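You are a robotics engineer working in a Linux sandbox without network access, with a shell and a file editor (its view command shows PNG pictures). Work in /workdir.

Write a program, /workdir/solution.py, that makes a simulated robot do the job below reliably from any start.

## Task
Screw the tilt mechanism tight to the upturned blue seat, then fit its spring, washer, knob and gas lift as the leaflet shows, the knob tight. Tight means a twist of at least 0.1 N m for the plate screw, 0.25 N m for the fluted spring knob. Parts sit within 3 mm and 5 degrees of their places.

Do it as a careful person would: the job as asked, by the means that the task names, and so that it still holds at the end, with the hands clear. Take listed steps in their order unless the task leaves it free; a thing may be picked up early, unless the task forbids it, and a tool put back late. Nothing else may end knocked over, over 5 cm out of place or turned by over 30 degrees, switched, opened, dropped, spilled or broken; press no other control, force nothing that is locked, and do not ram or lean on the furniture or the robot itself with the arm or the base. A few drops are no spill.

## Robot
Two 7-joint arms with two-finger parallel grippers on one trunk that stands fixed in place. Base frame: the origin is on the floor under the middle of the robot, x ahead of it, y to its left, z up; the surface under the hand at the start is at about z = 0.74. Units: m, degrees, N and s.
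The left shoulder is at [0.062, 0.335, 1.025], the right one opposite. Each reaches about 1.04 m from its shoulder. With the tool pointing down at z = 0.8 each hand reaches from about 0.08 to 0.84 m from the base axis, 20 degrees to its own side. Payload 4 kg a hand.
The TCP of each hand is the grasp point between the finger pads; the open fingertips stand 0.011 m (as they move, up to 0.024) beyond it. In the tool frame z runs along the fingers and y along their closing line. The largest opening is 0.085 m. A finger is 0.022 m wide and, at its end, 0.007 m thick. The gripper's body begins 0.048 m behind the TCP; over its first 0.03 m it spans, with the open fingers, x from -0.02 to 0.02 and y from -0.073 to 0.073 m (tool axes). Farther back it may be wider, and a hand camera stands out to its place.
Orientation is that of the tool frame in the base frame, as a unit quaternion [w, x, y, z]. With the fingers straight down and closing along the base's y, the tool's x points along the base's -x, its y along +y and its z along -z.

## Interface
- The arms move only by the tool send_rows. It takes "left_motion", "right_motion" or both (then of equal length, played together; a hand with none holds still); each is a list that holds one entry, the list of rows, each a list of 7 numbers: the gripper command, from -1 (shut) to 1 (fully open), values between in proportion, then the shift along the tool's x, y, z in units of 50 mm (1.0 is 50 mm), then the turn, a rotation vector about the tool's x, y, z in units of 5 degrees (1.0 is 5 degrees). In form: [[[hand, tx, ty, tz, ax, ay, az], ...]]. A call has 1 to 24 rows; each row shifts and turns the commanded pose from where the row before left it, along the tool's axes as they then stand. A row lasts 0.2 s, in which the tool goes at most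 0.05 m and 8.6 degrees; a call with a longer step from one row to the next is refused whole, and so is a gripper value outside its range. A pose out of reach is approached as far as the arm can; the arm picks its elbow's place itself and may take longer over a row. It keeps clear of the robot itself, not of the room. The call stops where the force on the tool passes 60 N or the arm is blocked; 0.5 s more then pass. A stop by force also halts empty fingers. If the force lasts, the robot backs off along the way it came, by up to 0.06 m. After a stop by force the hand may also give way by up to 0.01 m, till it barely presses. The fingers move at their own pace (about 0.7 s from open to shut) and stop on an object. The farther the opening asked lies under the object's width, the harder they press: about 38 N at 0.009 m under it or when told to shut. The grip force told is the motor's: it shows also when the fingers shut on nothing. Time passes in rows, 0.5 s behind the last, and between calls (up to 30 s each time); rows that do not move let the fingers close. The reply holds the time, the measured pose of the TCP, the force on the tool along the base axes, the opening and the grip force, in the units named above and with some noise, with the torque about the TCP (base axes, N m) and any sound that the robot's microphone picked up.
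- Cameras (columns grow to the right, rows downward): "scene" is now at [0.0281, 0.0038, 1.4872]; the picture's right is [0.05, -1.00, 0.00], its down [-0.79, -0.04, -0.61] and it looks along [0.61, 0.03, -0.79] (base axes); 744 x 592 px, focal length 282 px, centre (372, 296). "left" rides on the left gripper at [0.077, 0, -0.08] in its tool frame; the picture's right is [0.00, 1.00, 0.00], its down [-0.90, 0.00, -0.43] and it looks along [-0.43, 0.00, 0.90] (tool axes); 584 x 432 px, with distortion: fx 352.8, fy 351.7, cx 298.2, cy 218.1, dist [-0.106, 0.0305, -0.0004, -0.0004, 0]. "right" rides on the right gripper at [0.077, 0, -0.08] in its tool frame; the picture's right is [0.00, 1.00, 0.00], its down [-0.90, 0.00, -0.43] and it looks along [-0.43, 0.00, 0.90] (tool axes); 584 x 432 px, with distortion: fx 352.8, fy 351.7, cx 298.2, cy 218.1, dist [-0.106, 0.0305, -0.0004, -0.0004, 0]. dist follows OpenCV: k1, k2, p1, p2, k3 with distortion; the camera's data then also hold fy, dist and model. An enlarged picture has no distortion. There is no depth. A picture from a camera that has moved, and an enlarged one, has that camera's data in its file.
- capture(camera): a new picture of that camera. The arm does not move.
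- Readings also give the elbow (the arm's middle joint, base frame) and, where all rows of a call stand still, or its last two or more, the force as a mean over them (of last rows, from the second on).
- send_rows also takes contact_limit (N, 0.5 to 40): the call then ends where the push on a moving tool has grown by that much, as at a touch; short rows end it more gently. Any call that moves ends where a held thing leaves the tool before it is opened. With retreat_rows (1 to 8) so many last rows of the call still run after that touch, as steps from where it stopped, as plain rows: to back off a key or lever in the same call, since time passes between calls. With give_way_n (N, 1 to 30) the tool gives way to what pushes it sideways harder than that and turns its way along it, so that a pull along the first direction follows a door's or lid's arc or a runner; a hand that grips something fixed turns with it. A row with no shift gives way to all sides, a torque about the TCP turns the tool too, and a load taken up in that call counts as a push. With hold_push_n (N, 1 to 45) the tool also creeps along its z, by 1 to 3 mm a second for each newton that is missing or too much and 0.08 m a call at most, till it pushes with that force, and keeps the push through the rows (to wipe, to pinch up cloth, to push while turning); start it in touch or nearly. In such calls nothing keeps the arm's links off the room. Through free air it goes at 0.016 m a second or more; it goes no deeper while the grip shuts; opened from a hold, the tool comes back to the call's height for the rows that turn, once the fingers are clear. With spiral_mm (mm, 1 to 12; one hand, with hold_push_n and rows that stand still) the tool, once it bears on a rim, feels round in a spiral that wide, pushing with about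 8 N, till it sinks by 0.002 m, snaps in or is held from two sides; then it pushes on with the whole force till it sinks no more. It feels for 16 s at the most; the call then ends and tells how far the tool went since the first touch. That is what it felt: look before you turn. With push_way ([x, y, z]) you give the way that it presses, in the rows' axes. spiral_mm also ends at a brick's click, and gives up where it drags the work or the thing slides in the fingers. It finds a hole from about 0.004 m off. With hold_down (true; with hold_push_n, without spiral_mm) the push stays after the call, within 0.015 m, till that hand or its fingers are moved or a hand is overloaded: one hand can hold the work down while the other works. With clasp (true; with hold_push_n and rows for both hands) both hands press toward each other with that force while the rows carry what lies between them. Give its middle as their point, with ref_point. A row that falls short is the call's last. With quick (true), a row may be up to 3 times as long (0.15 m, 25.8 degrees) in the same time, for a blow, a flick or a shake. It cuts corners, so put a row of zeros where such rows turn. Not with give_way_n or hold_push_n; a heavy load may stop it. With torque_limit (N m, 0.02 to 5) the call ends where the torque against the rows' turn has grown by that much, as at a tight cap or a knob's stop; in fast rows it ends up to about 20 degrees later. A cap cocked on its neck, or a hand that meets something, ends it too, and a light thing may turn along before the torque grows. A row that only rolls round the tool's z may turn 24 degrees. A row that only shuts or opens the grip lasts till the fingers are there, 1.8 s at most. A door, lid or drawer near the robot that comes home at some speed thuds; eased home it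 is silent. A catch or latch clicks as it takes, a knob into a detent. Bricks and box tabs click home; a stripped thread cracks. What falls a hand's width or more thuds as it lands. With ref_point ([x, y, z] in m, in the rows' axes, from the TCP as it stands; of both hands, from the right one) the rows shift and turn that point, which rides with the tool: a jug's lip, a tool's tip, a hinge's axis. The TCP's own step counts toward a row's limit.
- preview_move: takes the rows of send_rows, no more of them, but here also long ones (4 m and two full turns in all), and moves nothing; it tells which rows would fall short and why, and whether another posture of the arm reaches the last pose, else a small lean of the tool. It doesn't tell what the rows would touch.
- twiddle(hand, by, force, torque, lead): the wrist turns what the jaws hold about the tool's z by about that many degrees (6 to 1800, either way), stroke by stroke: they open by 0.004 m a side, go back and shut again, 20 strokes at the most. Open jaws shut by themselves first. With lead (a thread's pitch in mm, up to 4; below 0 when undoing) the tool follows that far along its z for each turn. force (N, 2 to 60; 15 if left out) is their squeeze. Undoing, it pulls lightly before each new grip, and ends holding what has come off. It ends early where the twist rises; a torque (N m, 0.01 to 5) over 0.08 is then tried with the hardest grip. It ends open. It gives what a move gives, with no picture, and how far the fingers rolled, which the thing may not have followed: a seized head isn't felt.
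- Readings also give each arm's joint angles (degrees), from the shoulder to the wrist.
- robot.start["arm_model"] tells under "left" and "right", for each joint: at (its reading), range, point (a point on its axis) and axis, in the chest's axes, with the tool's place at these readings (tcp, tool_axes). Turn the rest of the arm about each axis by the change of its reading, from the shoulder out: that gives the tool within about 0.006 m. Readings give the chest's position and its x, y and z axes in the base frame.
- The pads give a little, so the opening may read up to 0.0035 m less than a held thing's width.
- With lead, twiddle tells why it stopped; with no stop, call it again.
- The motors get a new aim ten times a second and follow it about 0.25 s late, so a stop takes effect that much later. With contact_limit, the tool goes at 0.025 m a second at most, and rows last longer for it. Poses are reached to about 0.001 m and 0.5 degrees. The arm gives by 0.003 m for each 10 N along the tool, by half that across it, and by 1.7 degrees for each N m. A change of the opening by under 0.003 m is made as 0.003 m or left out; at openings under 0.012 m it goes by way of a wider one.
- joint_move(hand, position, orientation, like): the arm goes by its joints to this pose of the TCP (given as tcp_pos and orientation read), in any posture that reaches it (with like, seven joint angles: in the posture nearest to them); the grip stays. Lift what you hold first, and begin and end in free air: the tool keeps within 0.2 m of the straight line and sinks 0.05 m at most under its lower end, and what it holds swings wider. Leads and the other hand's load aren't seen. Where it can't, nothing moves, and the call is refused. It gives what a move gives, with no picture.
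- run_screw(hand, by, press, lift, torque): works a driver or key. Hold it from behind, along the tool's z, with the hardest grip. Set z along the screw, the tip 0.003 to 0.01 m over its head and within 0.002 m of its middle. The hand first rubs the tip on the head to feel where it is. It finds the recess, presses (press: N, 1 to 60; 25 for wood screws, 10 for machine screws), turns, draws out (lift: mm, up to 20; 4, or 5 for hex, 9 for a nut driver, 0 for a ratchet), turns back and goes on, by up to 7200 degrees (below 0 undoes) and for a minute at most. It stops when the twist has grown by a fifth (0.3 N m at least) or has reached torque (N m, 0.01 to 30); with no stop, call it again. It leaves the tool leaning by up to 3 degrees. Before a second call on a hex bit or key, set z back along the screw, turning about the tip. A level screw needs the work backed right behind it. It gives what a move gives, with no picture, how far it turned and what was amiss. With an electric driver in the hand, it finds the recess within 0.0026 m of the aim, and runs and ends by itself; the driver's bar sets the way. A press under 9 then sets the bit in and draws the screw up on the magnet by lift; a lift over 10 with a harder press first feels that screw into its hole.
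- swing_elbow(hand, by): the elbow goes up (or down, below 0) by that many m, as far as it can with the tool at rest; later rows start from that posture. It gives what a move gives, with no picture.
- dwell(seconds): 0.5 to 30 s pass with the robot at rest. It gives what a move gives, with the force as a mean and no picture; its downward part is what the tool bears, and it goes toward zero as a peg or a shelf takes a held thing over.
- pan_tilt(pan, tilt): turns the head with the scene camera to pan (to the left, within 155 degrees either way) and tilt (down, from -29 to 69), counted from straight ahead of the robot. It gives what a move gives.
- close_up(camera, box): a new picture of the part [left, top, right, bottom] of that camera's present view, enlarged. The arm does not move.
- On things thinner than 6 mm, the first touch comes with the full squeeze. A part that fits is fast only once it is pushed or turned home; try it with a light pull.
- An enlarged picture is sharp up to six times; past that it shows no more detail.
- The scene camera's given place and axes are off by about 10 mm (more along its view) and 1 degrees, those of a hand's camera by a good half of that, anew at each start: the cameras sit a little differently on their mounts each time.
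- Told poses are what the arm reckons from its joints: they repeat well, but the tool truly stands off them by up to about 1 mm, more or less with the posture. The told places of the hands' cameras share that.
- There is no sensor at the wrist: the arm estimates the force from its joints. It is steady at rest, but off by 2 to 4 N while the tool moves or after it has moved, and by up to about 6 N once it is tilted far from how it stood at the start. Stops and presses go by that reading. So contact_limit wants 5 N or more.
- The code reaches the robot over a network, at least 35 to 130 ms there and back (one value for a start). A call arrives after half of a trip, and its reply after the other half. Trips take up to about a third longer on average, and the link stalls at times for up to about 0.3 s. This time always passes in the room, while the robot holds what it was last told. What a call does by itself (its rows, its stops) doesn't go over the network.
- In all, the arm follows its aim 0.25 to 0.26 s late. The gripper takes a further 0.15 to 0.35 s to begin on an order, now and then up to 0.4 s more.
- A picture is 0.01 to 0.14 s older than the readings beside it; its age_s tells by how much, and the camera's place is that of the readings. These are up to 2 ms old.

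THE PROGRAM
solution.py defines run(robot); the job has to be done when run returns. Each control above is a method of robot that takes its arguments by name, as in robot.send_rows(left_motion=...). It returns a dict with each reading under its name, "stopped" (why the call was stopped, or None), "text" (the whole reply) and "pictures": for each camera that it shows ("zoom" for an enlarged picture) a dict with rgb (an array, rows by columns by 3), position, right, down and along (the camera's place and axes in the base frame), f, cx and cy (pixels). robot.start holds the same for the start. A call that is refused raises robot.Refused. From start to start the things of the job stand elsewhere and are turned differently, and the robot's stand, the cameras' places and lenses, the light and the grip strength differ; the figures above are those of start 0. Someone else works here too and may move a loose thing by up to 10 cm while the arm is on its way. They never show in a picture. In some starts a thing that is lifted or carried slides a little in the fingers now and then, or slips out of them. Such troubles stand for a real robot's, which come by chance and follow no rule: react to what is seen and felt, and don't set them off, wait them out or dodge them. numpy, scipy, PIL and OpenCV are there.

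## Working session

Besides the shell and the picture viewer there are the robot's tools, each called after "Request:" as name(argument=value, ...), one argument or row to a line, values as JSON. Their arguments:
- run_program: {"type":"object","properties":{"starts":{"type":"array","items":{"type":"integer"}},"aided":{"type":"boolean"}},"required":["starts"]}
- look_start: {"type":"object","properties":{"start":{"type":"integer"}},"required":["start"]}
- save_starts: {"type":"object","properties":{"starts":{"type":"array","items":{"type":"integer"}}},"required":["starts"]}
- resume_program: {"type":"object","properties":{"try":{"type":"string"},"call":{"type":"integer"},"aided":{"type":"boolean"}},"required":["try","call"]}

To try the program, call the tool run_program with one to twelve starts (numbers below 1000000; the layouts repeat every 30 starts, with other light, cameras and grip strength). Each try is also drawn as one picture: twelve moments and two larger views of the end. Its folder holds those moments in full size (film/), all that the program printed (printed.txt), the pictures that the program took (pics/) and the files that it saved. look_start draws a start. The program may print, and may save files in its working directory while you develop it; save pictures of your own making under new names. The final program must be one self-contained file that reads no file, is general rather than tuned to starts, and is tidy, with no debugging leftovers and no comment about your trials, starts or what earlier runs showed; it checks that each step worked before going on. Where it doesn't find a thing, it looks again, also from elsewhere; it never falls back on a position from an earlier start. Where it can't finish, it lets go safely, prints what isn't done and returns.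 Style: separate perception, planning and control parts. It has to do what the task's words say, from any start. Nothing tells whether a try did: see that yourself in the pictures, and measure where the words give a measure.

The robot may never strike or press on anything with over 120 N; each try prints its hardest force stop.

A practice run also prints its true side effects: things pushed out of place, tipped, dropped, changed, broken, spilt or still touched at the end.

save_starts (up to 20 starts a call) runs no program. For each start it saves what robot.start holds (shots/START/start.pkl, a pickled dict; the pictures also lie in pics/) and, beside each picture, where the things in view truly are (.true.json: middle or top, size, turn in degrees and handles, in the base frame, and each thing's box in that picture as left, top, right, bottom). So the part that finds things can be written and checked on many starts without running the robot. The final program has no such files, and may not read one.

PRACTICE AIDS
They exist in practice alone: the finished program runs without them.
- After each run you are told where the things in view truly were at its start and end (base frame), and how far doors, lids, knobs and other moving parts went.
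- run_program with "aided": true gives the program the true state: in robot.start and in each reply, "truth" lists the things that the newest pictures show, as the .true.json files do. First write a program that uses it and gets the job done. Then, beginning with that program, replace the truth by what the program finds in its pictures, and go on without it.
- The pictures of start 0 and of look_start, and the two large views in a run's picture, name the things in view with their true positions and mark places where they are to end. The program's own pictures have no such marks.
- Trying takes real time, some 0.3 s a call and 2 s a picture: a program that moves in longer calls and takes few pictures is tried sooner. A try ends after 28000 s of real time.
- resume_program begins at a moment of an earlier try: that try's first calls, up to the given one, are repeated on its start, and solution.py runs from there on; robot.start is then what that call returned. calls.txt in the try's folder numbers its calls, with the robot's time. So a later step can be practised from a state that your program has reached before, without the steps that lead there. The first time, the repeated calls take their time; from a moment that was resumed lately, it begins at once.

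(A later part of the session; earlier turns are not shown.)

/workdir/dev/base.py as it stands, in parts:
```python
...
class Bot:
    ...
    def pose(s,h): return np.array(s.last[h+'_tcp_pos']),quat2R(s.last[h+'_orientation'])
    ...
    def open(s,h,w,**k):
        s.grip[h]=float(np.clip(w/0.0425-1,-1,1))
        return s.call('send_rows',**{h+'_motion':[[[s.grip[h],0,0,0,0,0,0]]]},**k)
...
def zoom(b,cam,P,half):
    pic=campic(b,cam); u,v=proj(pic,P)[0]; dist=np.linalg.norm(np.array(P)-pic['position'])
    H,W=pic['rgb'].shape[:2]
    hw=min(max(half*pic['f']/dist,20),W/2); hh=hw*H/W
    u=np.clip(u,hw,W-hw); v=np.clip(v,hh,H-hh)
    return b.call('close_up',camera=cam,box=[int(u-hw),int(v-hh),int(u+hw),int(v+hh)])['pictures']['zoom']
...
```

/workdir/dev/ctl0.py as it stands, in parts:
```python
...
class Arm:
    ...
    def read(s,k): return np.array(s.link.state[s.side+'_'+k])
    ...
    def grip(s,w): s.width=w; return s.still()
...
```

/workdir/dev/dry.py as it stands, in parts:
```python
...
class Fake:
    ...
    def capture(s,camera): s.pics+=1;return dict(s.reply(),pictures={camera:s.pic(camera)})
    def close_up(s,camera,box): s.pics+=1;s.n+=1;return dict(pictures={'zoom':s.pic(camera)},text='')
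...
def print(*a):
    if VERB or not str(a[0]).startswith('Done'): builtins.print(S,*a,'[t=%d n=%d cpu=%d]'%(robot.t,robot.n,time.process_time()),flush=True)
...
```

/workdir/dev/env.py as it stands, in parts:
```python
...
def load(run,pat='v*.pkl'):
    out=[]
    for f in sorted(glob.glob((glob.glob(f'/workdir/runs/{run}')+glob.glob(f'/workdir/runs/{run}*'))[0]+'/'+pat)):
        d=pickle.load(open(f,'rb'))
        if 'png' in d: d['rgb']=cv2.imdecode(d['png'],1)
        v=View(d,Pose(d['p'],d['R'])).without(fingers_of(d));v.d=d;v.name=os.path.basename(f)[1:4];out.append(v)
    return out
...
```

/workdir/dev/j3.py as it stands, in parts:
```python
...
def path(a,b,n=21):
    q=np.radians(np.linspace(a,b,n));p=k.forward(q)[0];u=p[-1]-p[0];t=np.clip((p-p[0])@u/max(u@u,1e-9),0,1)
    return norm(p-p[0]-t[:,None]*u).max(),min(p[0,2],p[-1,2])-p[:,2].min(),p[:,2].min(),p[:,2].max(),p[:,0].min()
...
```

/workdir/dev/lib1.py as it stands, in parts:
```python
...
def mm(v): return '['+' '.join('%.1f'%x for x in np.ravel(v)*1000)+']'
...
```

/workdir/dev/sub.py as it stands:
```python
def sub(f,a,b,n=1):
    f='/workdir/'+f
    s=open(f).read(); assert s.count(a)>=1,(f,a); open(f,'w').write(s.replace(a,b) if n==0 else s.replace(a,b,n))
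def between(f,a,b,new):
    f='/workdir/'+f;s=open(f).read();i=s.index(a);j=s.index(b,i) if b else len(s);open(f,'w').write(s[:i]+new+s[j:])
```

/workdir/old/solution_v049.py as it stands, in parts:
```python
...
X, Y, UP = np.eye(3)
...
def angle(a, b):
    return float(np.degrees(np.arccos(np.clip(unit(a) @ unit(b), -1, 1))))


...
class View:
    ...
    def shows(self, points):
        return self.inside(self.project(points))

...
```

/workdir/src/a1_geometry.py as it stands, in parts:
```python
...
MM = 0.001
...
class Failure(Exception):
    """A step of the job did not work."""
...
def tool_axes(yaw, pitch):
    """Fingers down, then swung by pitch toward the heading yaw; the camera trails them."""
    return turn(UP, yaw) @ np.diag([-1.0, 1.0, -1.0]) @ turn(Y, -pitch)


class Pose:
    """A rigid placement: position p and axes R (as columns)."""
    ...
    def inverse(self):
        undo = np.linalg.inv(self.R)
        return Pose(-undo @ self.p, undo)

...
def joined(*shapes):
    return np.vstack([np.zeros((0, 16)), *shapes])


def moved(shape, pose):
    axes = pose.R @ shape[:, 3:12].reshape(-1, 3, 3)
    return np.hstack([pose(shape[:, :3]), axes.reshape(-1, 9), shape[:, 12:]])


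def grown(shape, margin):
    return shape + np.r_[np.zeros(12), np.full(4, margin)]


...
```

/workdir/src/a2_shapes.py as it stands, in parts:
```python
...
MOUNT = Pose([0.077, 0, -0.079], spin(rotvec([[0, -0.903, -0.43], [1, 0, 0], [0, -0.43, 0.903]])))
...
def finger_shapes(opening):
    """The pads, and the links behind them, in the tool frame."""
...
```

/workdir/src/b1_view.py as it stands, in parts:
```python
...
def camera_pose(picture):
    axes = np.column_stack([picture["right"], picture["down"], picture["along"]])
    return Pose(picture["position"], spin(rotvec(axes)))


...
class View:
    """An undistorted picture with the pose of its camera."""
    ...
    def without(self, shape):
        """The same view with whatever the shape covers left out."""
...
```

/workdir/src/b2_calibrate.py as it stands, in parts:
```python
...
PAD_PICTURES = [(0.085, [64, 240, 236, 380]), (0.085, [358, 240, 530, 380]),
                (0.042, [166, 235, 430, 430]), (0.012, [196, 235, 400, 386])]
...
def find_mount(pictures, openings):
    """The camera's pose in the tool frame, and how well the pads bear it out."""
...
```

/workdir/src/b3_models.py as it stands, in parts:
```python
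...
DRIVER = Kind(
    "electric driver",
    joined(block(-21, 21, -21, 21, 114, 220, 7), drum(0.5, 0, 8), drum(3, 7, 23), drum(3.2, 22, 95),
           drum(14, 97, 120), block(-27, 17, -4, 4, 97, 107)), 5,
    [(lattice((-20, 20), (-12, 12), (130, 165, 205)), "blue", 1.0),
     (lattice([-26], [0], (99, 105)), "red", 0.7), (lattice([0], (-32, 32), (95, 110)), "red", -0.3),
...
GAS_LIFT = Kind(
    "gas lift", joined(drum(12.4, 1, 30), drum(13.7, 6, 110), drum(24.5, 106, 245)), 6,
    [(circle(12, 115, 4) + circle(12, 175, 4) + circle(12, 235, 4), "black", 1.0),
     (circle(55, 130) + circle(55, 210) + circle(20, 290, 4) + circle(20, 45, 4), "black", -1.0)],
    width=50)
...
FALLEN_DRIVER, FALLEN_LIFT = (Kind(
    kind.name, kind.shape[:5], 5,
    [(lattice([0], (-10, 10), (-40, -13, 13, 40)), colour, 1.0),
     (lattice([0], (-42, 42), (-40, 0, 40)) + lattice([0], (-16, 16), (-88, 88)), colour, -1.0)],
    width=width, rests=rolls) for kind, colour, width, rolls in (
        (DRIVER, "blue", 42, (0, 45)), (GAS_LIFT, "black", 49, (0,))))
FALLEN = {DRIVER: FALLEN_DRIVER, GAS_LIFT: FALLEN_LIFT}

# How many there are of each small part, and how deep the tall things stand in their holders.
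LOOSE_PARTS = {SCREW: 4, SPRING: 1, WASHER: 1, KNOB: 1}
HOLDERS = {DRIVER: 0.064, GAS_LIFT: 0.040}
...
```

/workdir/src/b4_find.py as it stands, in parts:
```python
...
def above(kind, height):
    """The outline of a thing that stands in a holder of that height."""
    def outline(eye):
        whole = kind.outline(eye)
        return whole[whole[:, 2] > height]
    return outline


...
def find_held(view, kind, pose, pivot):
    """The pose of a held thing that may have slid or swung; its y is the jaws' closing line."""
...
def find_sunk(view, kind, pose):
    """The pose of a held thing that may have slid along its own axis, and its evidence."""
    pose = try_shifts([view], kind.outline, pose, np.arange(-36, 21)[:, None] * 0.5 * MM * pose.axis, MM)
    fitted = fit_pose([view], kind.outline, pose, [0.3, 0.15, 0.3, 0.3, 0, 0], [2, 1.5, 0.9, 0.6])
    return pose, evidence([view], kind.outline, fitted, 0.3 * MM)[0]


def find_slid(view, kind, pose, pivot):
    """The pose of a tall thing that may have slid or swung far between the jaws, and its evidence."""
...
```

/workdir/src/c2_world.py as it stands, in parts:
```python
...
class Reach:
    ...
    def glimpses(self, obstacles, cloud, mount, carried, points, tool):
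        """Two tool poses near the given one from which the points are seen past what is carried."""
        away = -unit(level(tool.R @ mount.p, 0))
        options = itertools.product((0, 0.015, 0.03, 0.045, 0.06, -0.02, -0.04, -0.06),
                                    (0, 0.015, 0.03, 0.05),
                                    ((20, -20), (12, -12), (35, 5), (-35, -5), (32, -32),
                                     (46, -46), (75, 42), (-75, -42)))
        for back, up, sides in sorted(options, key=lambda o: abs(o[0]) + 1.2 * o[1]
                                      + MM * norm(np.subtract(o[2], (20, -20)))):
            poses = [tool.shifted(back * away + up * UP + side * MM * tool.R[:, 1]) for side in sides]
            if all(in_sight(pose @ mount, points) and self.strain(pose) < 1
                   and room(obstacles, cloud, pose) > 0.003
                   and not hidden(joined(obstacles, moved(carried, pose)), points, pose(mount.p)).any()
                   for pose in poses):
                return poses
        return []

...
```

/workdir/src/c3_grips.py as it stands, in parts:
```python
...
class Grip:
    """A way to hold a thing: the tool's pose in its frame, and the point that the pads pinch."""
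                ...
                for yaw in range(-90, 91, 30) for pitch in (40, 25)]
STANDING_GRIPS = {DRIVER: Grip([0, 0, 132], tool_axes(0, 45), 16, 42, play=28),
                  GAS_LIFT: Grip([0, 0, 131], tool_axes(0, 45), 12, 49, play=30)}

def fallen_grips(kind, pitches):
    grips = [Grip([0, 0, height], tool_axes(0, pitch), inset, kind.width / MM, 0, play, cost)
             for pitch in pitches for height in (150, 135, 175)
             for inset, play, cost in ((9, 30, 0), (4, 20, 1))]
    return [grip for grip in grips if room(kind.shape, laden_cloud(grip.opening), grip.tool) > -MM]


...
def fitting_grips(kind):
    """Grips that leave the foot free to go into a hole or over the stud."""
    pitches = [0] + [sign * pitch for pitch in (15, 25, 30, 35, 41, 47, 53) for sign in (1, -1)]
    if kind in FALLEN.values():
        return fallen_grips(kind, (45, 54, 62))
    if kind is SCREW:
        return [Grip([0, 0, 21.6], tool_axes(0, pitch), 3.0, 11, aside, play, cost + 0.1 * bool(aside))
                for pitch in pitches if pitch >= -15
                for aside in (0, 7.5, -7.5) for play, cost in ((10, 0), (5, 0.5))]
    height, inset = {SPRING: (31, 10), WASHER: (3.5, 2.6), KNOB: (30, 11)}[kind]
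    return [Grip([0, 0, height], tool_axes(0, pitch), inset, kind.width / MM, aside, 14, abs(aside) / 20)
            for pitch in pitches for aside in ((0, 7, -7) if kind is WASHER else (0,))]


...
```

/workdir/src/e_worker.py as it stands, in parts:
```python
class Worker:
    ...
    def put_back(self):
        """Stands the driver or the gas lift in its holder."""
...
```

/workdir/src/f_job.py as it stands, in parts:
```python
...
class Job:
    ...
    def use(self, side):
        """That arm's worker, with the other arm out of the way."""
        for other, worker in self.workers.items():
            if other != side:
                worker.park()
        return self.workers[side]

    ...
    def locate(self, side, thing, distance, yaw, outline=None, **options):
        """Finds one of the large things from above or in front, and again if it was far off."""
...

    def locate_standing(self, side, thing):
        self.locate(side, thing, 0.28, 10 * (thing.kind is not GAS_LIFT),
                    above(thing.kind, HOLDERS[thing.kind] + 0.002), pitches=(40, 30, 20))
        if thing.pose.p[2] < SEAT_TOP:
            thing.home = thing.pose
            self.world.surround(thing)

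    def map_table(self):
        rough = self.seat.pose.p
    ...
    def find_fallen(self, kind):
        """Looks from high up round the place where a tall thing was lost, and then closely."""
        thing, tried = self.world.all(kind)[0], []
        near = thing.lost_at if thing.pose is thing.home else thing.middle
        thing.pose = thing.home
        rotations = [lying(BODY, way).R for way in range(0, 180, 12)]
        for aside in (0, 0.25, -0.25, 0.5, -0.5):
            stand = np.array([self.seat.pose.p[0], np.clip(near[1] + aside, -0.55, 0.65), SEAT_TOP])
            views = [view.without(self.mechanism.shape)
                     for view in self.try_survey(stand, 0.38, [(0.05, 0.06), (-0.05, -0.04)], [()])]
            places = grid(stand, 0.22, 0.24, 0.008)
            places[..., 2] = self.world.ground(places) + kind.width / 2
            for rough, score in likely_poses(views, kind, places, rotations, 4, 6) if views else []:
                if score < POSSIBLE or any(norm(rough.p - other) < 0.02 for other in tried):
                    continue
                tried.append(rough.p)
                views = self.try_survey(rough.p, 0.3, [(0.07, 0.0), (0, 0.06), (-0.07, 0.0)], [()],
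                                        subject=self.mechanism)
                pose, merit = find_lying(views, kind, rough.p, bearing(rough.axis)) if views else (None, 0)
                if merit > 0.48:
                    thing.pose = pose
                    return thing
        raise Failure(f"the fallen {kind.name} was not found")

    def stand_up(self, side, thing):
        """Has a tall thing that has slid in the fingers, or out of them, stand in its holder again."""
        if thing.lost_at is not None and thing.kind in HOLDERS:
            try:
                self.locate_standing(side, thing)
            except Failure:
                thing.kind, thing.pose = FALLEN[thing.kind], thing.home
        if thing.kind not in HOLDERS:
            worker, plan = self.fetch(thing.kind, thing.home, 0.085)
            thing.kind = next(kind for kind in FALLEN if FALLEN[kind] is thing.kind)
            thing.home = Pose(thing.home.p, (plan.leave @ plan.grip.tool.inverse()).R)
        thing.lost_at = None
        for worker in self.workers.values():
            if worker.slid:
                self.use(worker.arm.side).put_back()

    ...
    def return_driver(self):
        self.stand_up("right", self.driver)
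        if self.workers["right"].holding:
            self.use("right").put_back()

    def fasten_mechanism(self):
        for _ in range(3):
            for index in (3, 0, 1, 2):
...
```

```bash
cd /workdir && python3 - <<'EOF'
exec(open('dev/sub.py').read())
sub('src/c2_world.py',"(0, 0.015, 0.03, 0.045, 0.06, -0.02, -0.04, -0.06),","(0, 0.015, 0.03, 0.045, 0.06, -0.02, -0.04, -0.06, -0.08, -0.1),")
EOF
for s in 0 1 2 3 4 5 6 7 8 9 10 11 12 13 15 16 17 18 19 20 21 22 23 24 25 26 27 28 29; do echo $s; done | xargs -P2 -I{} sh -c 'LIFT_H=168 timeout 200 python3 dev/dry.py {} 2>&1 | grep -v END | cut -c1-150'
```

```text
0 glimpse from [[0.024, 0.089, 0.014], [-0.065, 0.065, 0.014]]
1 glimpse from [[0.024, 0.089, 0.014], [-0.065, 0.065, 0.014]]
2 glimpse from [[0.046, 0.08, 0.014], [-0.046, 0.08, 0.014]]
3 glimpse from [[0.046, 0.08, 0.014], [-0.046, 0.08, 0.014]]
4 glimpse from [[0.046, 0.08, 0.014], [-0.046, 0.08, 0.014]]
5 glimpse from [[0.046, 0.08, 0.014], [-0.046, 0.08, 0.014]]
7 glimpse from [[0.024, 0.089, 0.014], [-0.065, 0.065, 0.014]]
6 glimpse from [[0.046, 0.08, 0.014], [-0.046, 0.08, 0.014]]
8 glimpse from [[0.046, 0.08, 0.014], [-0.046, 0.08, 0.014]]
9 glimpse from [[0.024, 0.089, 0.014], [-0.065, 0.065, 0.014]]
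11 glimpse from [[0.024, 0.089, 0.014], [-0.065, 0.065, 0.014]]
10 glimpse from [[0.046, 0.08, 0.014], [-0.046, 0.08, 0.014]]
13 glimpse from [[0.046, 0.08, 0.014], [-0.046, 0.08, 0.014]]
12 glimpse from [[0.046, 0.08, 0.014], [-0.046, 0.08, 0.014]]
15 glimpse from [[0.024, 0.089, 0.014], [-0.065, 0.065, 0.014]]
16 glimpse from [[0.046, 0.08, 0.014], [-0.046, 0.08, 0.014]]
17 glimpse from [[0.024, 0.089, 0.014], [-0.065, 0.065, 0.014]]
18 glimpse from [[0.024, 0.089, 0.014], [-0.065, 0.065, 0.014]]
19 glimpse from [[0.024, 0.089, 0.014], [-0.065, 0.065, 0.014]]
20 glimpse from [[0.024, 0.089, 0.014], [-0.065, 0.065, 0.014]]
21 glimpse from [[0.024, 0.089, 0.014], [-0.065, 0.065, 0.014]]
22 glimpse from [[0.046, 0.08, 0.014], [-0.046, 0.08, 0.014]]
23 glimpse from [[-0.01, 0.11, 0.014], [-0.09, 0.064, 0.014]]
24 glimpse from [[-0.01, 0.11, 0.014], [-0.09, 0.064, 0.014]]
26 glimpse from [[0.024, 0.089, 0.014], [-0.065, 0.065, 0.014]]
25 glimpse from [[0.046, 0.08, 0.014], [-0.046, 0.08, 0.014]]
27 glimpse from [[0.024, 0.089, 0.014], [-0.065, 0.065, 0.014]]
28 glimpse from [[0.046, 0.08, 0.014], [-0.046, 0.08, 0.014]]
29 glimpse from [[0.024, 0.089, 0.014], [-0.065, 0.065, 0.014]]
```

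```bash
cd /workdir && cat dev/pics.py; cat dev/lib1.py | head -40; ls runs/049_start64/pics | sed -n '1,6p'; cat runs/049_start64/pics/*1172*.json; grep -n "^MOUNT" -A3 src/*.py; grep -n "def camera_pose" -A6 src/*.py; grep -n "^class View" -A22 src/b1_view.py
```

```text
# usage: pics.py RUN first last [cols] [w]: the program's own pictures of a clean run
import sys,glob,os,cv2,numpy as np,re
run,a,b=sys.argv[1],int(sys.argv[2]),int(sys.argv[3]);cols=int(sys.argv[4]) if len(sys.argv)>4 else 6;w=int(sys.argv[5]) if len(sys.argv)>5 else 320
fs=sorted((int(os.path.basename(f).split('_')[0]),f) for f in glob.glob(f'/workdir/runs/{run}/pics/*.png'))
fs=[(n,f) for n,f in fs if a<=n<=b];h=w*432//584
W=np.zeros((h*((len(fs)+cols-1)//cols),w*cols,3),np.uint8)
for k,(n,f) in enumerate(fs):
    im=cv2.resize(cv2.imread(f),(w,h),interpolation=cv2.INTER_AREA);im=(255*(im/255.)**0.75).astype(np.uint8);cv2.putText(im,str(n),(4,16),0,0.55,(0,255,255),2)
    W[k//cols*h:k//cols*h+h,k%cols*w:k%cols*w+w]=im
cv2.imwrite('/workdir/pics/s.png',W);print(len(fs))
import re
exec(open('/workdir/dev/env.py').read())
cv2.setNumThreads(1)
NAMES={'seat':'blue task seat','tilt mechanism':'small tilt mechanism','parts board':'knob board','electric driver':'electric cross screwdriver','gas lift':'short gas lift','screw':'plate screw','spring':'tilt spring','washer':'spring washer','knob':'fluted spring knob'}
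K={k.name:k for k in list(globals().values())[::-1] if isinstance(k,Kind)}
def mm(v): return '['+' '.join('%.1f'%x for x in np.ravel(v)*1000)+']'
def err(V,k,pose):
    c=pose(k.middle+(0.04*X if k is MECHANISM else 0));T=[t for t in V[0].d['truth'] or [] if t['name']==NAMES[k.name]]
    return mm(c-min(T,key=lambda t:norm(c-t['centre']))['centre']) if T else '-'
def each(runs,pat):
    for dd in sorted(glob.glob('/workdir/runs/'+runs)):
        run=os.path.basename(dd);txt=open(dd+'/out.txt').read();F={}
        for f in pickle.load(open(dd+'/fits.pkl','rb')): F.setdefault(f[0],[]).append(f)
        for m in re.finditer(pat,txt):
            V=[load(run,'v%03d.pkl'%i)[0] for i in range(int(m['a']),int(m['b'])+1)]
            yield run,m,V,F[int(m['a'])],txt
000_left.json
000_left.png
000_right.json
000_right.png
000_scene.json
000_scene.png
{"position": [0.4683, 0.0927, 1.0067], "right": [-0.0039, 1.0, 0.0089], "down": [0.3251, -0.0071, 0.9457], "along": [0.9457, 0.0066, -0.3251], "f": 322.6, "cx": 298.1, "cy": 219.9, "age_s": 0.037}src/a2_shapes.py:9:MOUNT = Pose([0.077, 0, -0.079], spin(rotvec([[0, -0.903, -0.43], [1, 0, 0], [0, -0.43, 0.903]])))
src/a2_shapes.py-10-
src/a2_shapes.py-11-
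src/a2_shapes.py-12-def pad_rear(opening):
src/b1_view.py:9:def camera_pose(picture):
src/b1_view.py-10-    axes = np.column_stack([picture["right"], picture["down"], picture["along"]])
src/b1_view.py-11-    return Pose(picture["position"], spin(rotvec(axes)))
src/b1_view.py-12-
src/b1_view.py-13-
src/b1_view.py-14-def sample(image, uv):
src/b1_view.py-15-    """Bilinear values of an image at pixel places of any shape."""
31:class View:
32-    """An undistorted picture with the pose of its camera."""
33-
34-    def __init__(self, picture, pose):
35-        self.rgb = np.asarray(picture["rgb"], np.float32)
36-        self.pose = pose
37-        self.f = picture["f"]
38-        self.centre = np.array([picture["cx"], picture["cy"]]) - 0.5
39-        self.size = np.array(self.rgb.shape[1::-1])
40-        self.tone = np.log(self.rgb + 12.0) @ TONE.T
41-        self._slopes, self._features = {}, {}
42-        self.free = np.zeros(self.rgb.shape[:2], np.uint8)
43-        self.free[2:-2, 2:-2] = 1
44-
45-    def without(self, shape):
46-        """The same view with whatever the shape covers left out."""
47-        view = copy.copy(self)
48-        view.free = self.free.copy()
49-        for solid in shape:
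50-            corners = self.project(rims(solid)).clip(-20000, 20000)
51-            cv2.fillConvexPoly(view.free, cv2.convexHull(corners.astype(np.int32)), 0)
52-        return view
53-
```

```bash
cd /workdir && cat > /tmp/t20.py <<'EOF'
exec(open('/workdir/dev/lib1.py').read())
import json
def clean_view(run,n,opening):
    f=glob.glob(f'/workdir/runs/{run}/pics/{n:03d}_*.png')[0];d=json.load(open(f[:-4]+'.json'))
    d['rgb']=cv2.imread(f)[...,::-1];cam=camera_pose(d);tool=cam@MOUNT.inverse()
    return View(d,cam).without(moved(grown(joined(*finger_shapes(opening)),.5*MM),tool)),tool
if __name__=='__main__':
  for run,n,kind in [('049_start64',1153,GAS_LIFT),('049_start64',1172,GAS_LIFT),('049_start64',1172,DRIVER),('049_start64',1195,DRIVER),('049_start64',1195,GAS_LIFT)]:
    g=STANDING_GRIPS[kind];v,tool=clean_view(run,n,g.width);pose=tool@g.tool.inverse();pv=pose.inverse()(tool(g.pinch))
    a=find_sunk(v,kind,pose) if kind is GAS_LIFT else find_held(v,kind,pose,pv);b=find_slid(v,kind,pose,pv)
    print(n,kind.name,'%.2f %.2f'%(a[1],b[1]),mm(b[0].p-pose.p))
EOF
python3 /tmp/t20.py
```

```text
1153 gas lift 0.37 0.63 [16.3 -16.1 -2.0]
1172 gas lift 0.37 0.35 [4.2 0.4 -6.0]
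1172 electric driver 0.19 0.39 [-64.6 0.4 2.3]
1195 electric driver 0.29 0.28 [26.1 -9.6 19.7]
1195 gas lift 0.19 0.30 [-88.9 30.8 -61.2]
```

```bash
cd /workdir && python3 - <<'EOF'
exec(open('dev/sub.py').read())
sub('src/c3_grips.py',"""STANDING_GRIPS = {DRIVER: Grip([0, 0, 132], tool_axes(0, 45), 16, 42, play=28),
                  GAS_LIFT: Grip([0, 0, 131], tool_axes(0, 45), 12, 49, play=30)}""",
"""# The driver is held low enough for its tip to be seen, the heavy gas lift high enough to hang.
STANDING_GRIPS = {DRIVER: Grip([0, 0, 132], tool_axes(0, 45), 16, 42, play=28),
                  GAS_LIFT: Grip([0, 0, 168], tool_axes(0, 45), 12, 49, play=30)}""")
sub('src/c3_grips.py',"for pitch in pitches for height in (150, 135, 175)","for pitch in pitches for height in ((150, 135, 175) if kind is FALLEN_DRIVER else (165, 180, 150))")
sub('src/b3_models.py',"FALLEN = {DRIVER: FALLEN_DRIVER, GAS_LIFT: FALLEN_LIFT}\n","FALLEN = {DRIVER: FALLEN_DRIVER, GAS_LIFT: FALLEN_LIFT}\nUPRIGHT = {fallen: kind for kind, fallen in FALLEN.items()}\n")
sub('src/f_job.py',"""    def locate_standing(self, side, thing):
        self.locate(side, thing, 0.28, 10 * (thing.kind is not GAS_LIFT),
                    above(thing.kind, HOLDERS[thing.kind] + 0.002), pitches=(40, 30, 20))
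""","""    def locate_standing(self, side, thing):
        \"\"\"Finds the driver or the gas lift upright; till then it counts as lost.\"\"\"
        if thing.lost_at is None:
            thing.lost_at = thing.middle
        self.locate(side, thing, 0.28, 10 * (thing.kind is not GAS_LIFT),
                    above(thing.kind, HOLDERS[thing.kind] + 0.002), pitches=(40, 30, 20))
        thing.lost_at = None
""")
sub('src/f_job.py',"""        raise Failure(f"the fallen {kind.name} was not found")""","""        thing.kind, thing.lost_at = UPRIGHT[kind], near
        raise Failure(f"the fallen {kind.name} was not found")""")
sub('src/f_job.py',"""            thing.kind = next(kind for kind in FALLEN if FALLEN[kind] is thing.kind)
            thing.home = Pose(thing.home.p, (plan.leave @ plan.grip.tool.inverse()).R)
        thing.lost_at = None
""","""            thing.kind, thing.lost_at = UPRIGHT[thing.kind], None
            thing.home = Pose(thing.home.p, (plan.leave @ plan.grip.tool.inverse()).R)
""")
sub('src/f_job.py',"""            self.use("right").put_back()

    def fasten""","""            self.use("right").put_back()
        self.locate_standing("right", self.driver)

    def fasten""")
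EOF
sed -i 's/FALLEN.values()/UPRIGHT/g' src/*.py; grep -n "UPRIGHT" src/*.py; cat runs/049_start63/printed.txt; python3 dev/pics.py 049_start63 780 1100 6 310
```

```text
src/b3_models.py:186:UPRIGHT = {fallen: kind for kind, fallen in FALLEN.items()}
src/c3_grips.py:35:    if kind in UPRIGHT:
src/c3_grips.py:50:    if kind in UPRIGHT:
src/c3_grips.py:143:        for yaw in (0, 35, -35) + (75, -75) * (kind in UPRIGHT):
src/c3_grips.py:145:            pose = pose if kind in UPRIGHT else leaning(kind, spot, pose.axis)
src/f_job.py:405:        thing.kind, thing.lost_at = UPRIGHT[kind], near
src/f_job.py:417:            thing.kind, thing.lost_at = UPRIGHT[thing.kind], None
Done: finding the parts.
Done: putting the mechanism on the seat.
Done: finding the small parts.
Mishap: the electric driver does not go back into its holder.
Mishap: the electric driver does not go back into its holder.
Done: screwing the mechanism tight.
Done: fitting the spring.
Done: fitting the washer.
Done: fitting the knob.
Done: tightening the knob.
Done: fitting the gas lift.
9
```

View /workdir/pics/s.png

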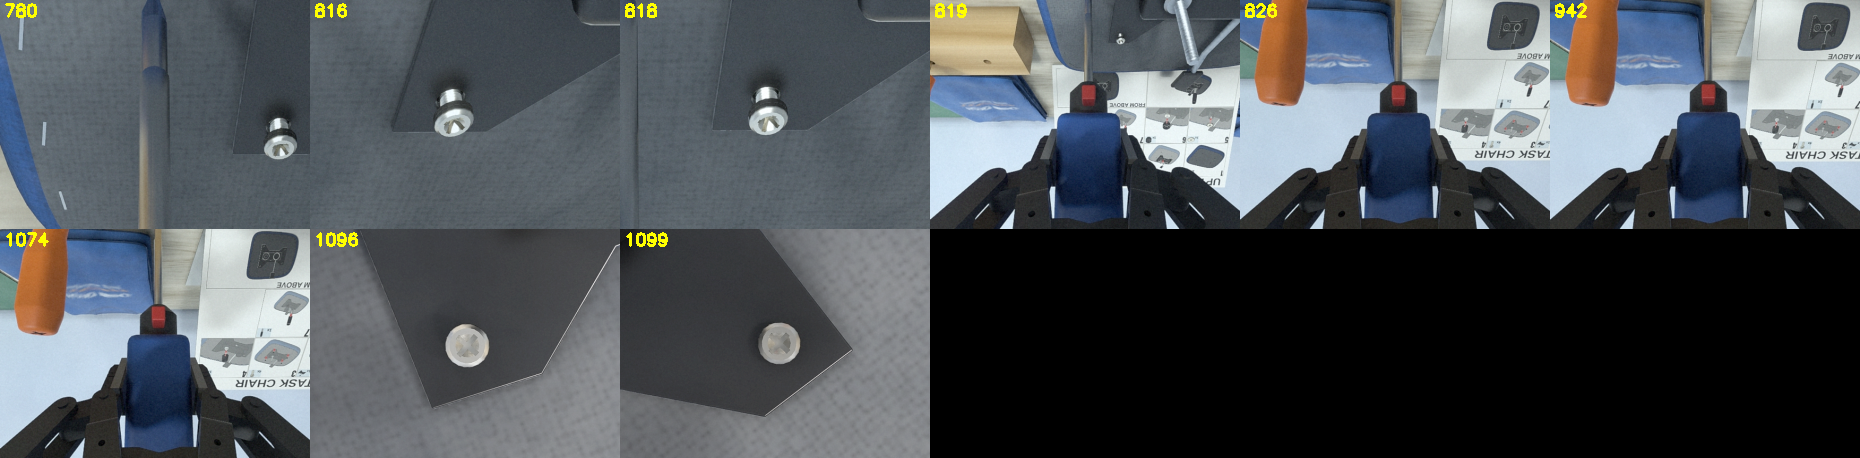

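```bash
cd /workdir && grep -n close_up runs/049_start63/calls.txt | sed -n '1,400p' | awk -F: '{print $2}' | awk '$1>760 && $1<1110 {printf "%s ",$1}'; echo; grep close_up runs/049_start69/calls.txt | awk '$1>820 && $1<1200 {printf "%s ",$1}'; echo; ls runs/049_start69/pics/*.png | sed 's/.*\///' | awk -F_ '$1>820 && $1<1200 {printf "%s ",$1}'; ls runs/049_start63/pics/*.png | head -20 | sed 's/.*\///' | tr '\n' ' '
cat > solution.py <<'EOF'
import pickle
def run(robot):
    out=[]
    for box in ([0,0,584,432],[194,0,389,144]):
        r=robot.close_up(camera="right",box=box)
        out.append((r["pictures"]["zoom"],r.get("truth")))
    r=robot.capture(camera="scene")
    s=robot.close_up(camera="scene",box=[380,60,744,350])
    pickle.dump((out,{k:v for k,v in r.items() if k!="pictures"},s["pictures"]["zoom"]),open("state.pkl","wb"))
    for t in r["truth"]:
        if "electric" in t["name"]: print(t)
EOF
```

```text
761 875 1004 1025 1028 1038 1040 1045 1054 1055 1061 1063 1064 1065 1082 1084 1088 1090 1091 1092 
940 941 1079 1173 1176 1185 1199 
1016 1017 1158 840 842 843 844 856 858 864 865 000_left.png 000_right.png 000_scene.png 001_zoom.png 002_zoom.png 004_zoom.png 006_zoom.png 013_zoom.png 014_zoom.png 016_zoom.png 019_zoom.png 025_scene.png 026_zoom.png 032_zoom.png 034_zoom.png 040_zoom.png 042_zoom.png 049_zoom.png 051_zoom.png 060_zoom.png 
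```

Request:
resume_program(
  try="049_start63",
  call=761,
  aided=true,
)

```text
start 63: the program ran to its end; ended at 979 s after 4 calls; force stops 0; side effects: seat drivers power is still touched; picture: runs/050_start63/film.png
truly, at the start (base frame, m): blue task seat middle [0.648, 0.034, 0.767], turned -90.0 degrees; small tilt mechanism middle [0.608, 0.367, 0.798], turned -90.0 degrees; tilt spring middle [0.568, -0.231, 0.77], turned -90.0 degrees; spring washer middle [0.568, -0.351, 0.762], turned -90.0 degrees; short gas lift middle [0.753, 0.314, 0.871], turned -90.0 degrees; plate screw middle [0.467, -0.234, 0.744], turned -51.0 degrees; plate screw middle [0.543, -0.304, 0.753], turned -165.0 degrees; plate screw middle [0.503, -0.313, 0.761], turned -90.0 degrees; plate screw middle [0.473, -0.367, 0.749], turned -119.0 degrees; fluted spring knob middle [0.651, -0.446, 0.766], turned 3.0 degrees; electric cross screwdriver middle [0.756, -0.248, 0.899], turned -90.0 degrees; cross screwdriver middle [0.757, -0.334, 0.841], turned -90.0 degrees; knob board middle [0.578, -0.291, 0.753], turned -90.0 degrees; way bar (green end pushed in: it drives in; red: o middle [0.752, -0.248, 0.848], slid to 0.005 (shut -0.005, open 0.005); electric cross screwdriver shaft middle [0.757, -0.248, 0.795], turned to -0.1 degrees (shut 0.0, open 360.0); tool block middle [0.757, -0.291, 0.775], turned -90.0 degrees
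truly, at the end (base frame, m): blue task seat middle [0.648, 0.034, 0.767], turned -90.0 degrees; small tilt mechanism middle [0.688, 0.033, 0.844], turned -90.0 degrees; tilt spring middle [0.568, -0.231, 0.77], turned -90.0 degrees; spring washer middle [0.568, -0.351, 0.762], turned -90.0 degrees; short gas lift middle [0.753, 0.314, 0.871], turned -90.0 degrees; plate screw middle [0.698, 0.12, 0.79], turned 77.0 degrees; plate screw middle [0.72, -0.055, 0.795], turned 164.0 degrees; plate screw middle [0.576, -0.055, 0.79], turned -174.0 degrees; fluted spring knob middle [0.651, -0.446, 0.766], turned 3.0 degrees; electric cross screwdriver middle [0.762, -0.248, 0.984], turned -90.0 degrees; way bar (green end pushed in: it drives in; red: o middle [0.759, -0.248, 0.933], slid to 0.005 (shut -0.005, open 0.005); electric cross screwdriver shaft middle [0.766, -0.248, 0.88], turned to -10700.6 degrees (shut 0.0, open 360.0); cross screwdriver middle [0.757, -0.333, 0.841], turned -90.0 degrees; tool block middle [0.757, -0.29, 0.775], turned -90.0 degrees; knob board middle [0.578, -0.291, 0.753], turned -90.0 degrees; seat leaflet middle [0.953, 0.035, 0.873], turned -90.0 degrees
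truly, parts that move: way bar (green end pushed in: it drives in; red: o slides from -5 (shut) to 5 (open) mm: 5 at the start, 5 to 5 on the way, 5 at the end; electric cross screwdriver shaft turns from 0 (shut) to 360 (open) degrees: -0.1 at the start, -10700.6 to -0.1 on the way, -10700.6 at the end
{'name': 'electric cross screwdriver', 'centre': [0.762, -0.248, 0.984], 'size': [0.042, 0.042, 0.134], 'yaw': -90.0, 'tilt': 2, 'foot_top_z': [0.916, 1.052]}
{'name': 'electric cross screwdriver shaft', 'centre': [0.766, -0.248, 0.88], 'moves': 'turns', 'axis': [-0.04, 0.0, 1.0], 'pivot': [0.768, -0.249, 0.831], 'now': -10700.6, 'shut_open': [0.0, 360.0]}
```

Request:
resume_program(
  try="049_start69",
  call=941,
  aided=true,
)

```text
start 69: the program ran to its end; ended at 1325 s after 4 calls; force stops 0; side effects: seat drivers power is still touched; picture: runs/051_start69/film.png
truly, at the start (base frame, m): blue task seat middle [0.683, 0.14, 0.767], turned -90.0 degrees; small tilt mechanism middle [0.643, 0.473, 0.798], turned -90.0 degrees; tilt spring middle [0.603, -0.125, 0.77], turned -90.0 degrees; spring washer middle [0.603, -0.245, 0.762], turned -90.0 degrees; short gas lift middle [0.788, 0.42, 0.871], turned -90.0 degrees; plate screw middle [0.628, -0.296, 0.748], turned -116.0 degrees; plate screw middle [0.488, -0.173, 0.744], turned 123.0 degrees; plate screw middle [0.674, -0.28, 0.753], turned -138.0 degrees; plate screw middle [0.518, -0.281, 0.752], turned -53.0 degrees; fluted spring knob middle [0.668, -0.185, 0.771], turned -90.0 degrees; knob board middle [0.613, -0.185, 0.753], turned -90.0 degrees; electric cross screwdriver middle [0.803, -0.132, 0.899], turned -94.0 degrees
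truly, at the end (base frame, m): blue task seat middle [0.683, 0.14, 0.767], turned -90.0 degrees; small tilt mechanism middle [0.723, 0.139, 0.844], turned -90.0 degrees; tilt spring middle [0.603, -0.125, 0.77], turned -90.0 degrees; spring washer middle [0.603, -0.245, 0.762], turned -90.0 degrees; short gas lift middle [0.788, 0.42, 0.871], turned -90.0 degrees; plate screw middle [0.733, 0.226, 0.79], turned 134.0 degrees; plate screw middle [0.611, 0.052, 0.79], turned -179.0 degrees; plate screw middle [0.719, 0.052, 0.802], turned 13.0 degrees; fluted spring knob middle [0.668, -0.185, 0.771], turned -90.0 degrees; electric cross screwdriver middle [0.805, -0.134, 0.958], turned -92.0 degrees; way bar (green end pushed in: it drives in; red: o middle [0.798, -0.133, 0.908], slid to 0.005 (shut -0.005, open 0.005); electric cross screwdriver shaft middle [0.801, -0.134, 0.855], turned to -7562.4 degrees (shut 0.0, open 360.0); cross screwdriver middle [0.796, -0.218, 0.841], turned -94.0 degrees; tool block middle [0.796, -0.177, 0.775], turned -94.0 degrees; knob board middle [0.613, -0.185, 0.753], turned -90.0 degrees; seat leaflet middle [0.988, 0.141, 0.873], turned -90.0 degrees
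truly, parts that move: way bar (green end pushed in: it drives in; red: o slides from -5 (shut) to 5 (open) mm: 5 at the start, 5 to 5 on the way, 5 at the end; electric cross screwdriver shaft turns from 0 (shut) to 360 (open) degrees: -0.1 at the start, -7562.4 to -0.1 on the way, -7562.4 at the end
{'name': 'electric cross screwdriver', 'centre': [0.805, -0.134, 0.958], 'size': [0.042, 0.042, 0.134], 'yaw': -92.0, 'tilt': 2, 'foot_top_z': [0.89, 1.026]}
{'name': 'electric cross screwdriver shaft', 'centre': [0.801, -0.134, 0.855], 'moves': 'turns', 'axis': [0.04, 0.0, 1.0], 'pivot': [0.799, -0.133, 0.805], 'now': -7562.4, 'shut_open': [0.0, 360.0]}
```

```bash
cd /workdir && cp old/solution_v049.py solution.py; cat src/b2_calibrate.py | head -50; cat > /tmp/t21.py <<'EOF'
exec(open('/workdir/dev/lib1.py').read())
import json
def pic(run,n):
    f=glob.glob(f'/workdir/runs/{run}/pics/{n:03d}_*.png')[0];d=json.load(open(f[:-4]+'.json'));d['rgb']=cv2.imread(f)[...,::-1];return d
def nums(run): return sorted(int(os.path.basename(f).split('_')[0]) for f in glob.glob(f'/workdir/runs/{run}/pics/*zoom.png'))
def mount_of(run,right=True):
    n=nums(run)[4:8] if right else nums(run)[:4]
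    m,q=find_mount([pic(run,k) for k in n],[o for o,b in PAD_PICTURES]);print('mount',mm(m.p-MOUNT.p),q);return m
def view_of(d,mount,opening):
    tool=camera_pose(d)@Pose([0.077,0,-0.08],MOUNT.R).inverse()
    return View(d,tool@mount).without(moved(grown(joined(*finger_shapes(opening)),.5*MM),tool)),tool
def state(res,run):
    out,r,sc=pickle.load(open(f'/workdir/runs/{res}/state.pkl','rb'));m=mount_of(run)
    T=[t for t in r['truth'] if t['name']=='electric cross screwdriver shaft'][0]
    V=[view_of(d,m,r['right_opening']) for d,_ in out];tool=Pose(r['right_tcp_pos'],V[0][1].R)
    return [v for v,_ in V],tool,T,sc,m
if __name__=='__main__':
  for res,run in(('050_start63','049_start63'),('051_start69','049_start69')):
    V,tool,T,sc,m=state(res,run);g=STANDING_GRIPS[DRIVER];pose=tool@g.tool.inverse();pinch=tool(g.pinch);pv=pose.inverse()(pinch)
    print('true foot in the nominal frame',mm(pose.inverse()(np.array(T['pivot']))),'axis',pose.R.T@T['axis'],'tool pitch',np.degrees(np.arcsin(-tool.R[2,0])))
    for name,(p,q) in(('held',find_held(V[0],DRIVER,pose,pv)),('slid',find_slid(V[0],DRIVER,pose,pv))):
        print(name,mm(p.p-T['pivot']),'%.1f'%angle(p.axis,T['axis']),'q %.2f'%q,V[0].shows(p(-0.003*UP)))
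    cv2.imwrite(f'/workdir/pics/{res}.png',np.hstack([cv2.resize(np.asarray(x,np.uint8),(584,432))[...,::-1] for x in(V[0].rgb,V[1].rgb,sc['rgb'])]))
  cv2.imwrite('/workdir/pics/s.png',np.vstack([cv2.imread(f'/workdir/pics/{r}.png') for r in('050_start63','051_start69')]))
EOF
python3 /tmp/t21.py
```

```text
# ---- Where a hand's camera sits, from pictures of the finger pads ----

PAD_PICTURES = [(0.085, [64, 240, 236, 380]), (0.085, [358, 240, 530, 380]),
                (0.042, [166, 235, 430, 430]), (0.012, [196, 235, 400, 386])]


def pad_outline(opening):
    rear = pad_rear(opening)
    parts = []
    for side in (1, -1):
        face, inner, outer = (side * (opening / 2 + d) for d in (0.0, 1.54 * MM, 6.58 * MM))
        trimmed = outer - side * 0.5 * MM
        tip, end = rear + 35.19 * MM, rear + PAD_LENGTH
        parts += [line([0.011, inner, rear + MM], [0.011, inner, rear + 0.031], 12, side * Y),
                  line([0.011, outer, rear + MM], [0.011, outer, rear + 0.022], 10, -side * Y),
                  line([0.011, inner + side * 0.5 * MM, rear], [0.011, trimmed, rear], 8, UP),
                  line([0.0102, inner, tip], [0.0102, trimmed, tip], 8),
                  line([-0.011, face, rear + 0.008], [-0.011, face, rear + 0.030], 8),
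                  line([-0.006, face, end], [0.006, face, end], 5)]
    return np.vstack(parts)


def find_mount(pictures, openings):
    """The camera's pose in the tool frame, and how well the pads bear it out."""
    views = [View(picture, MOUNT) for picture in pictures]
    shifts = np.array(list(itertools.product(np.arange(-18, 18.1, 1.5) * MM, repeat=3)))
    merit = 0
    for view, opening in zip(views, openings):
        shifted = np.tile(pad_outline(opening)[::2], (len(shifts), 1, 1))
        shifted[..., :3] -= shifts[:, None]
        merit = merit + support(view, shifted, view.pixels(0.6 * MM, np.zeros(3)))

    def model(x, view):
        k = views.index(view)
        pads = pad_outline(openings[k] + x[6 + max(k - 1, 0)])
        return placed(pads, MOUNT @ MOUNT.nudged(x).inverse())

    x, share = fit_outline(
        views, model, np.r_[MOUNT.R.T @ shifts[np.argmax(merit)], np.zeros(6)],
        [0.005] * 3 + [0.01] * 3 + [0.05 * MM, 0.5 * MM, 0.5 * MM],
        np.array([2, 1.2, 0.6, 0.4, 0.3, 0.3]) * MM)
    return MOUNT.nudged(x), share
mount [-1.5 -0.6 -10.2] 0.8300653594771242Traceback (most recent call last):
  File "/tmp/t21.py", line 19, in <module>
    V,tool,T,sc,m=state(res,run);g=STANDING_GRIPS[DRIVER];pose=tool@g.tool.inverse();pinch=tool(g.pinch);pv=pose.inverse()(pinch)
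                  ~~~~~^^^^^^^^^
  File "/tmp/t21.py", line 15, in state
    V=[view_of(d,m,r['right_opening']) for d,_ in out];tool=Pose(r['right_tcp_pos'],V[0][1].R)
                   ~^^^^^^^^^^^^^^^^^
KeyError: 'right_opening'
```

View /workdir/pics/s.png

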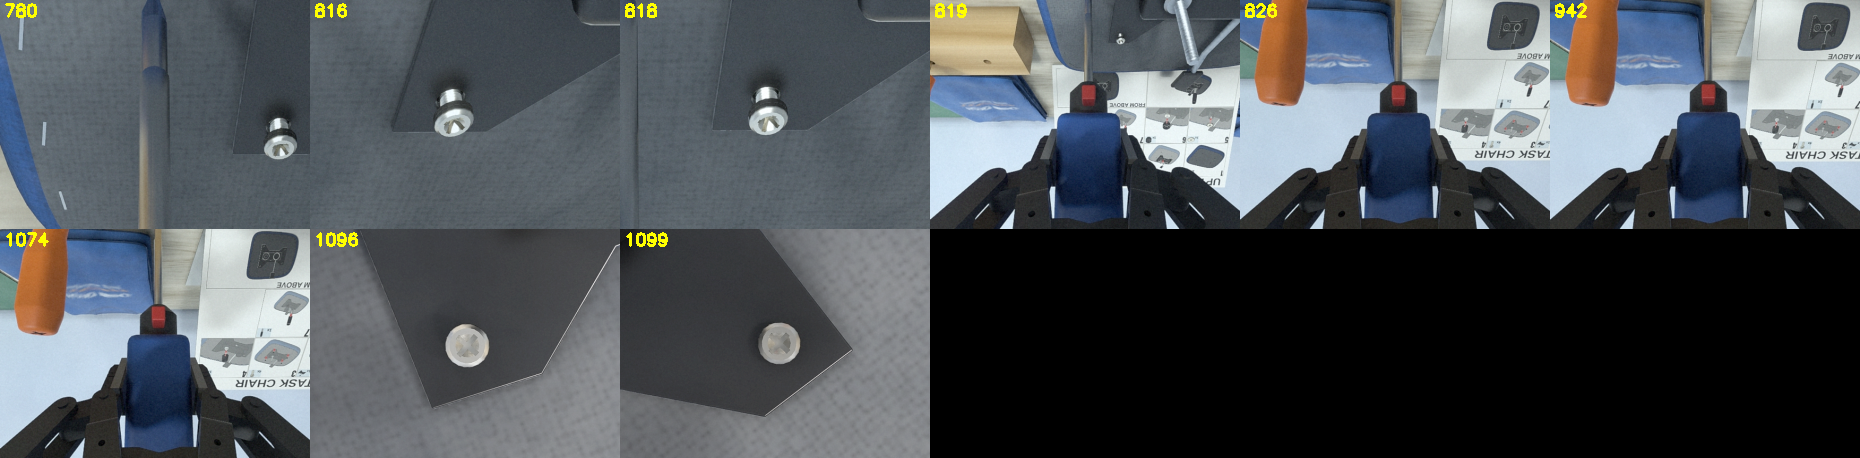

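```bash
cd /workdir && sed -i "s/r\['right_opening'\]/0.041/; s/tool=Pose(r\['right_tcp_pos'\],V\[0\]\[1\].R)/tool=V[0][1]/" /tmp/t21.py && python3 /tmp/t21.py
```

```text
mount [-1.5 -0.6 -10.2] 0.8300653594771242
true foot in the nominal frame [-14.3 0.7 -4.9] axis [ 0.1477 -0.0061  0.9898] tool pitch 55.77341623469053
held [17.0 -1.0 6.3] 10.2 q 0.56 True
slid [4.5 -0.9 1.4] 2.9 q 0.70 False
mount [1.4 5.3 7.4] 0.956
true foot in the nominal frame [-10.1 1.7 -4.4] axis [0.093  0.0027 0.9965] tool pitch 48.04273790767452
held [5.0 -2.1 1.6] 3.2 q 0.56 True
slid [5.2 -2.2 0.7] 1.7 q 0.62 True
```

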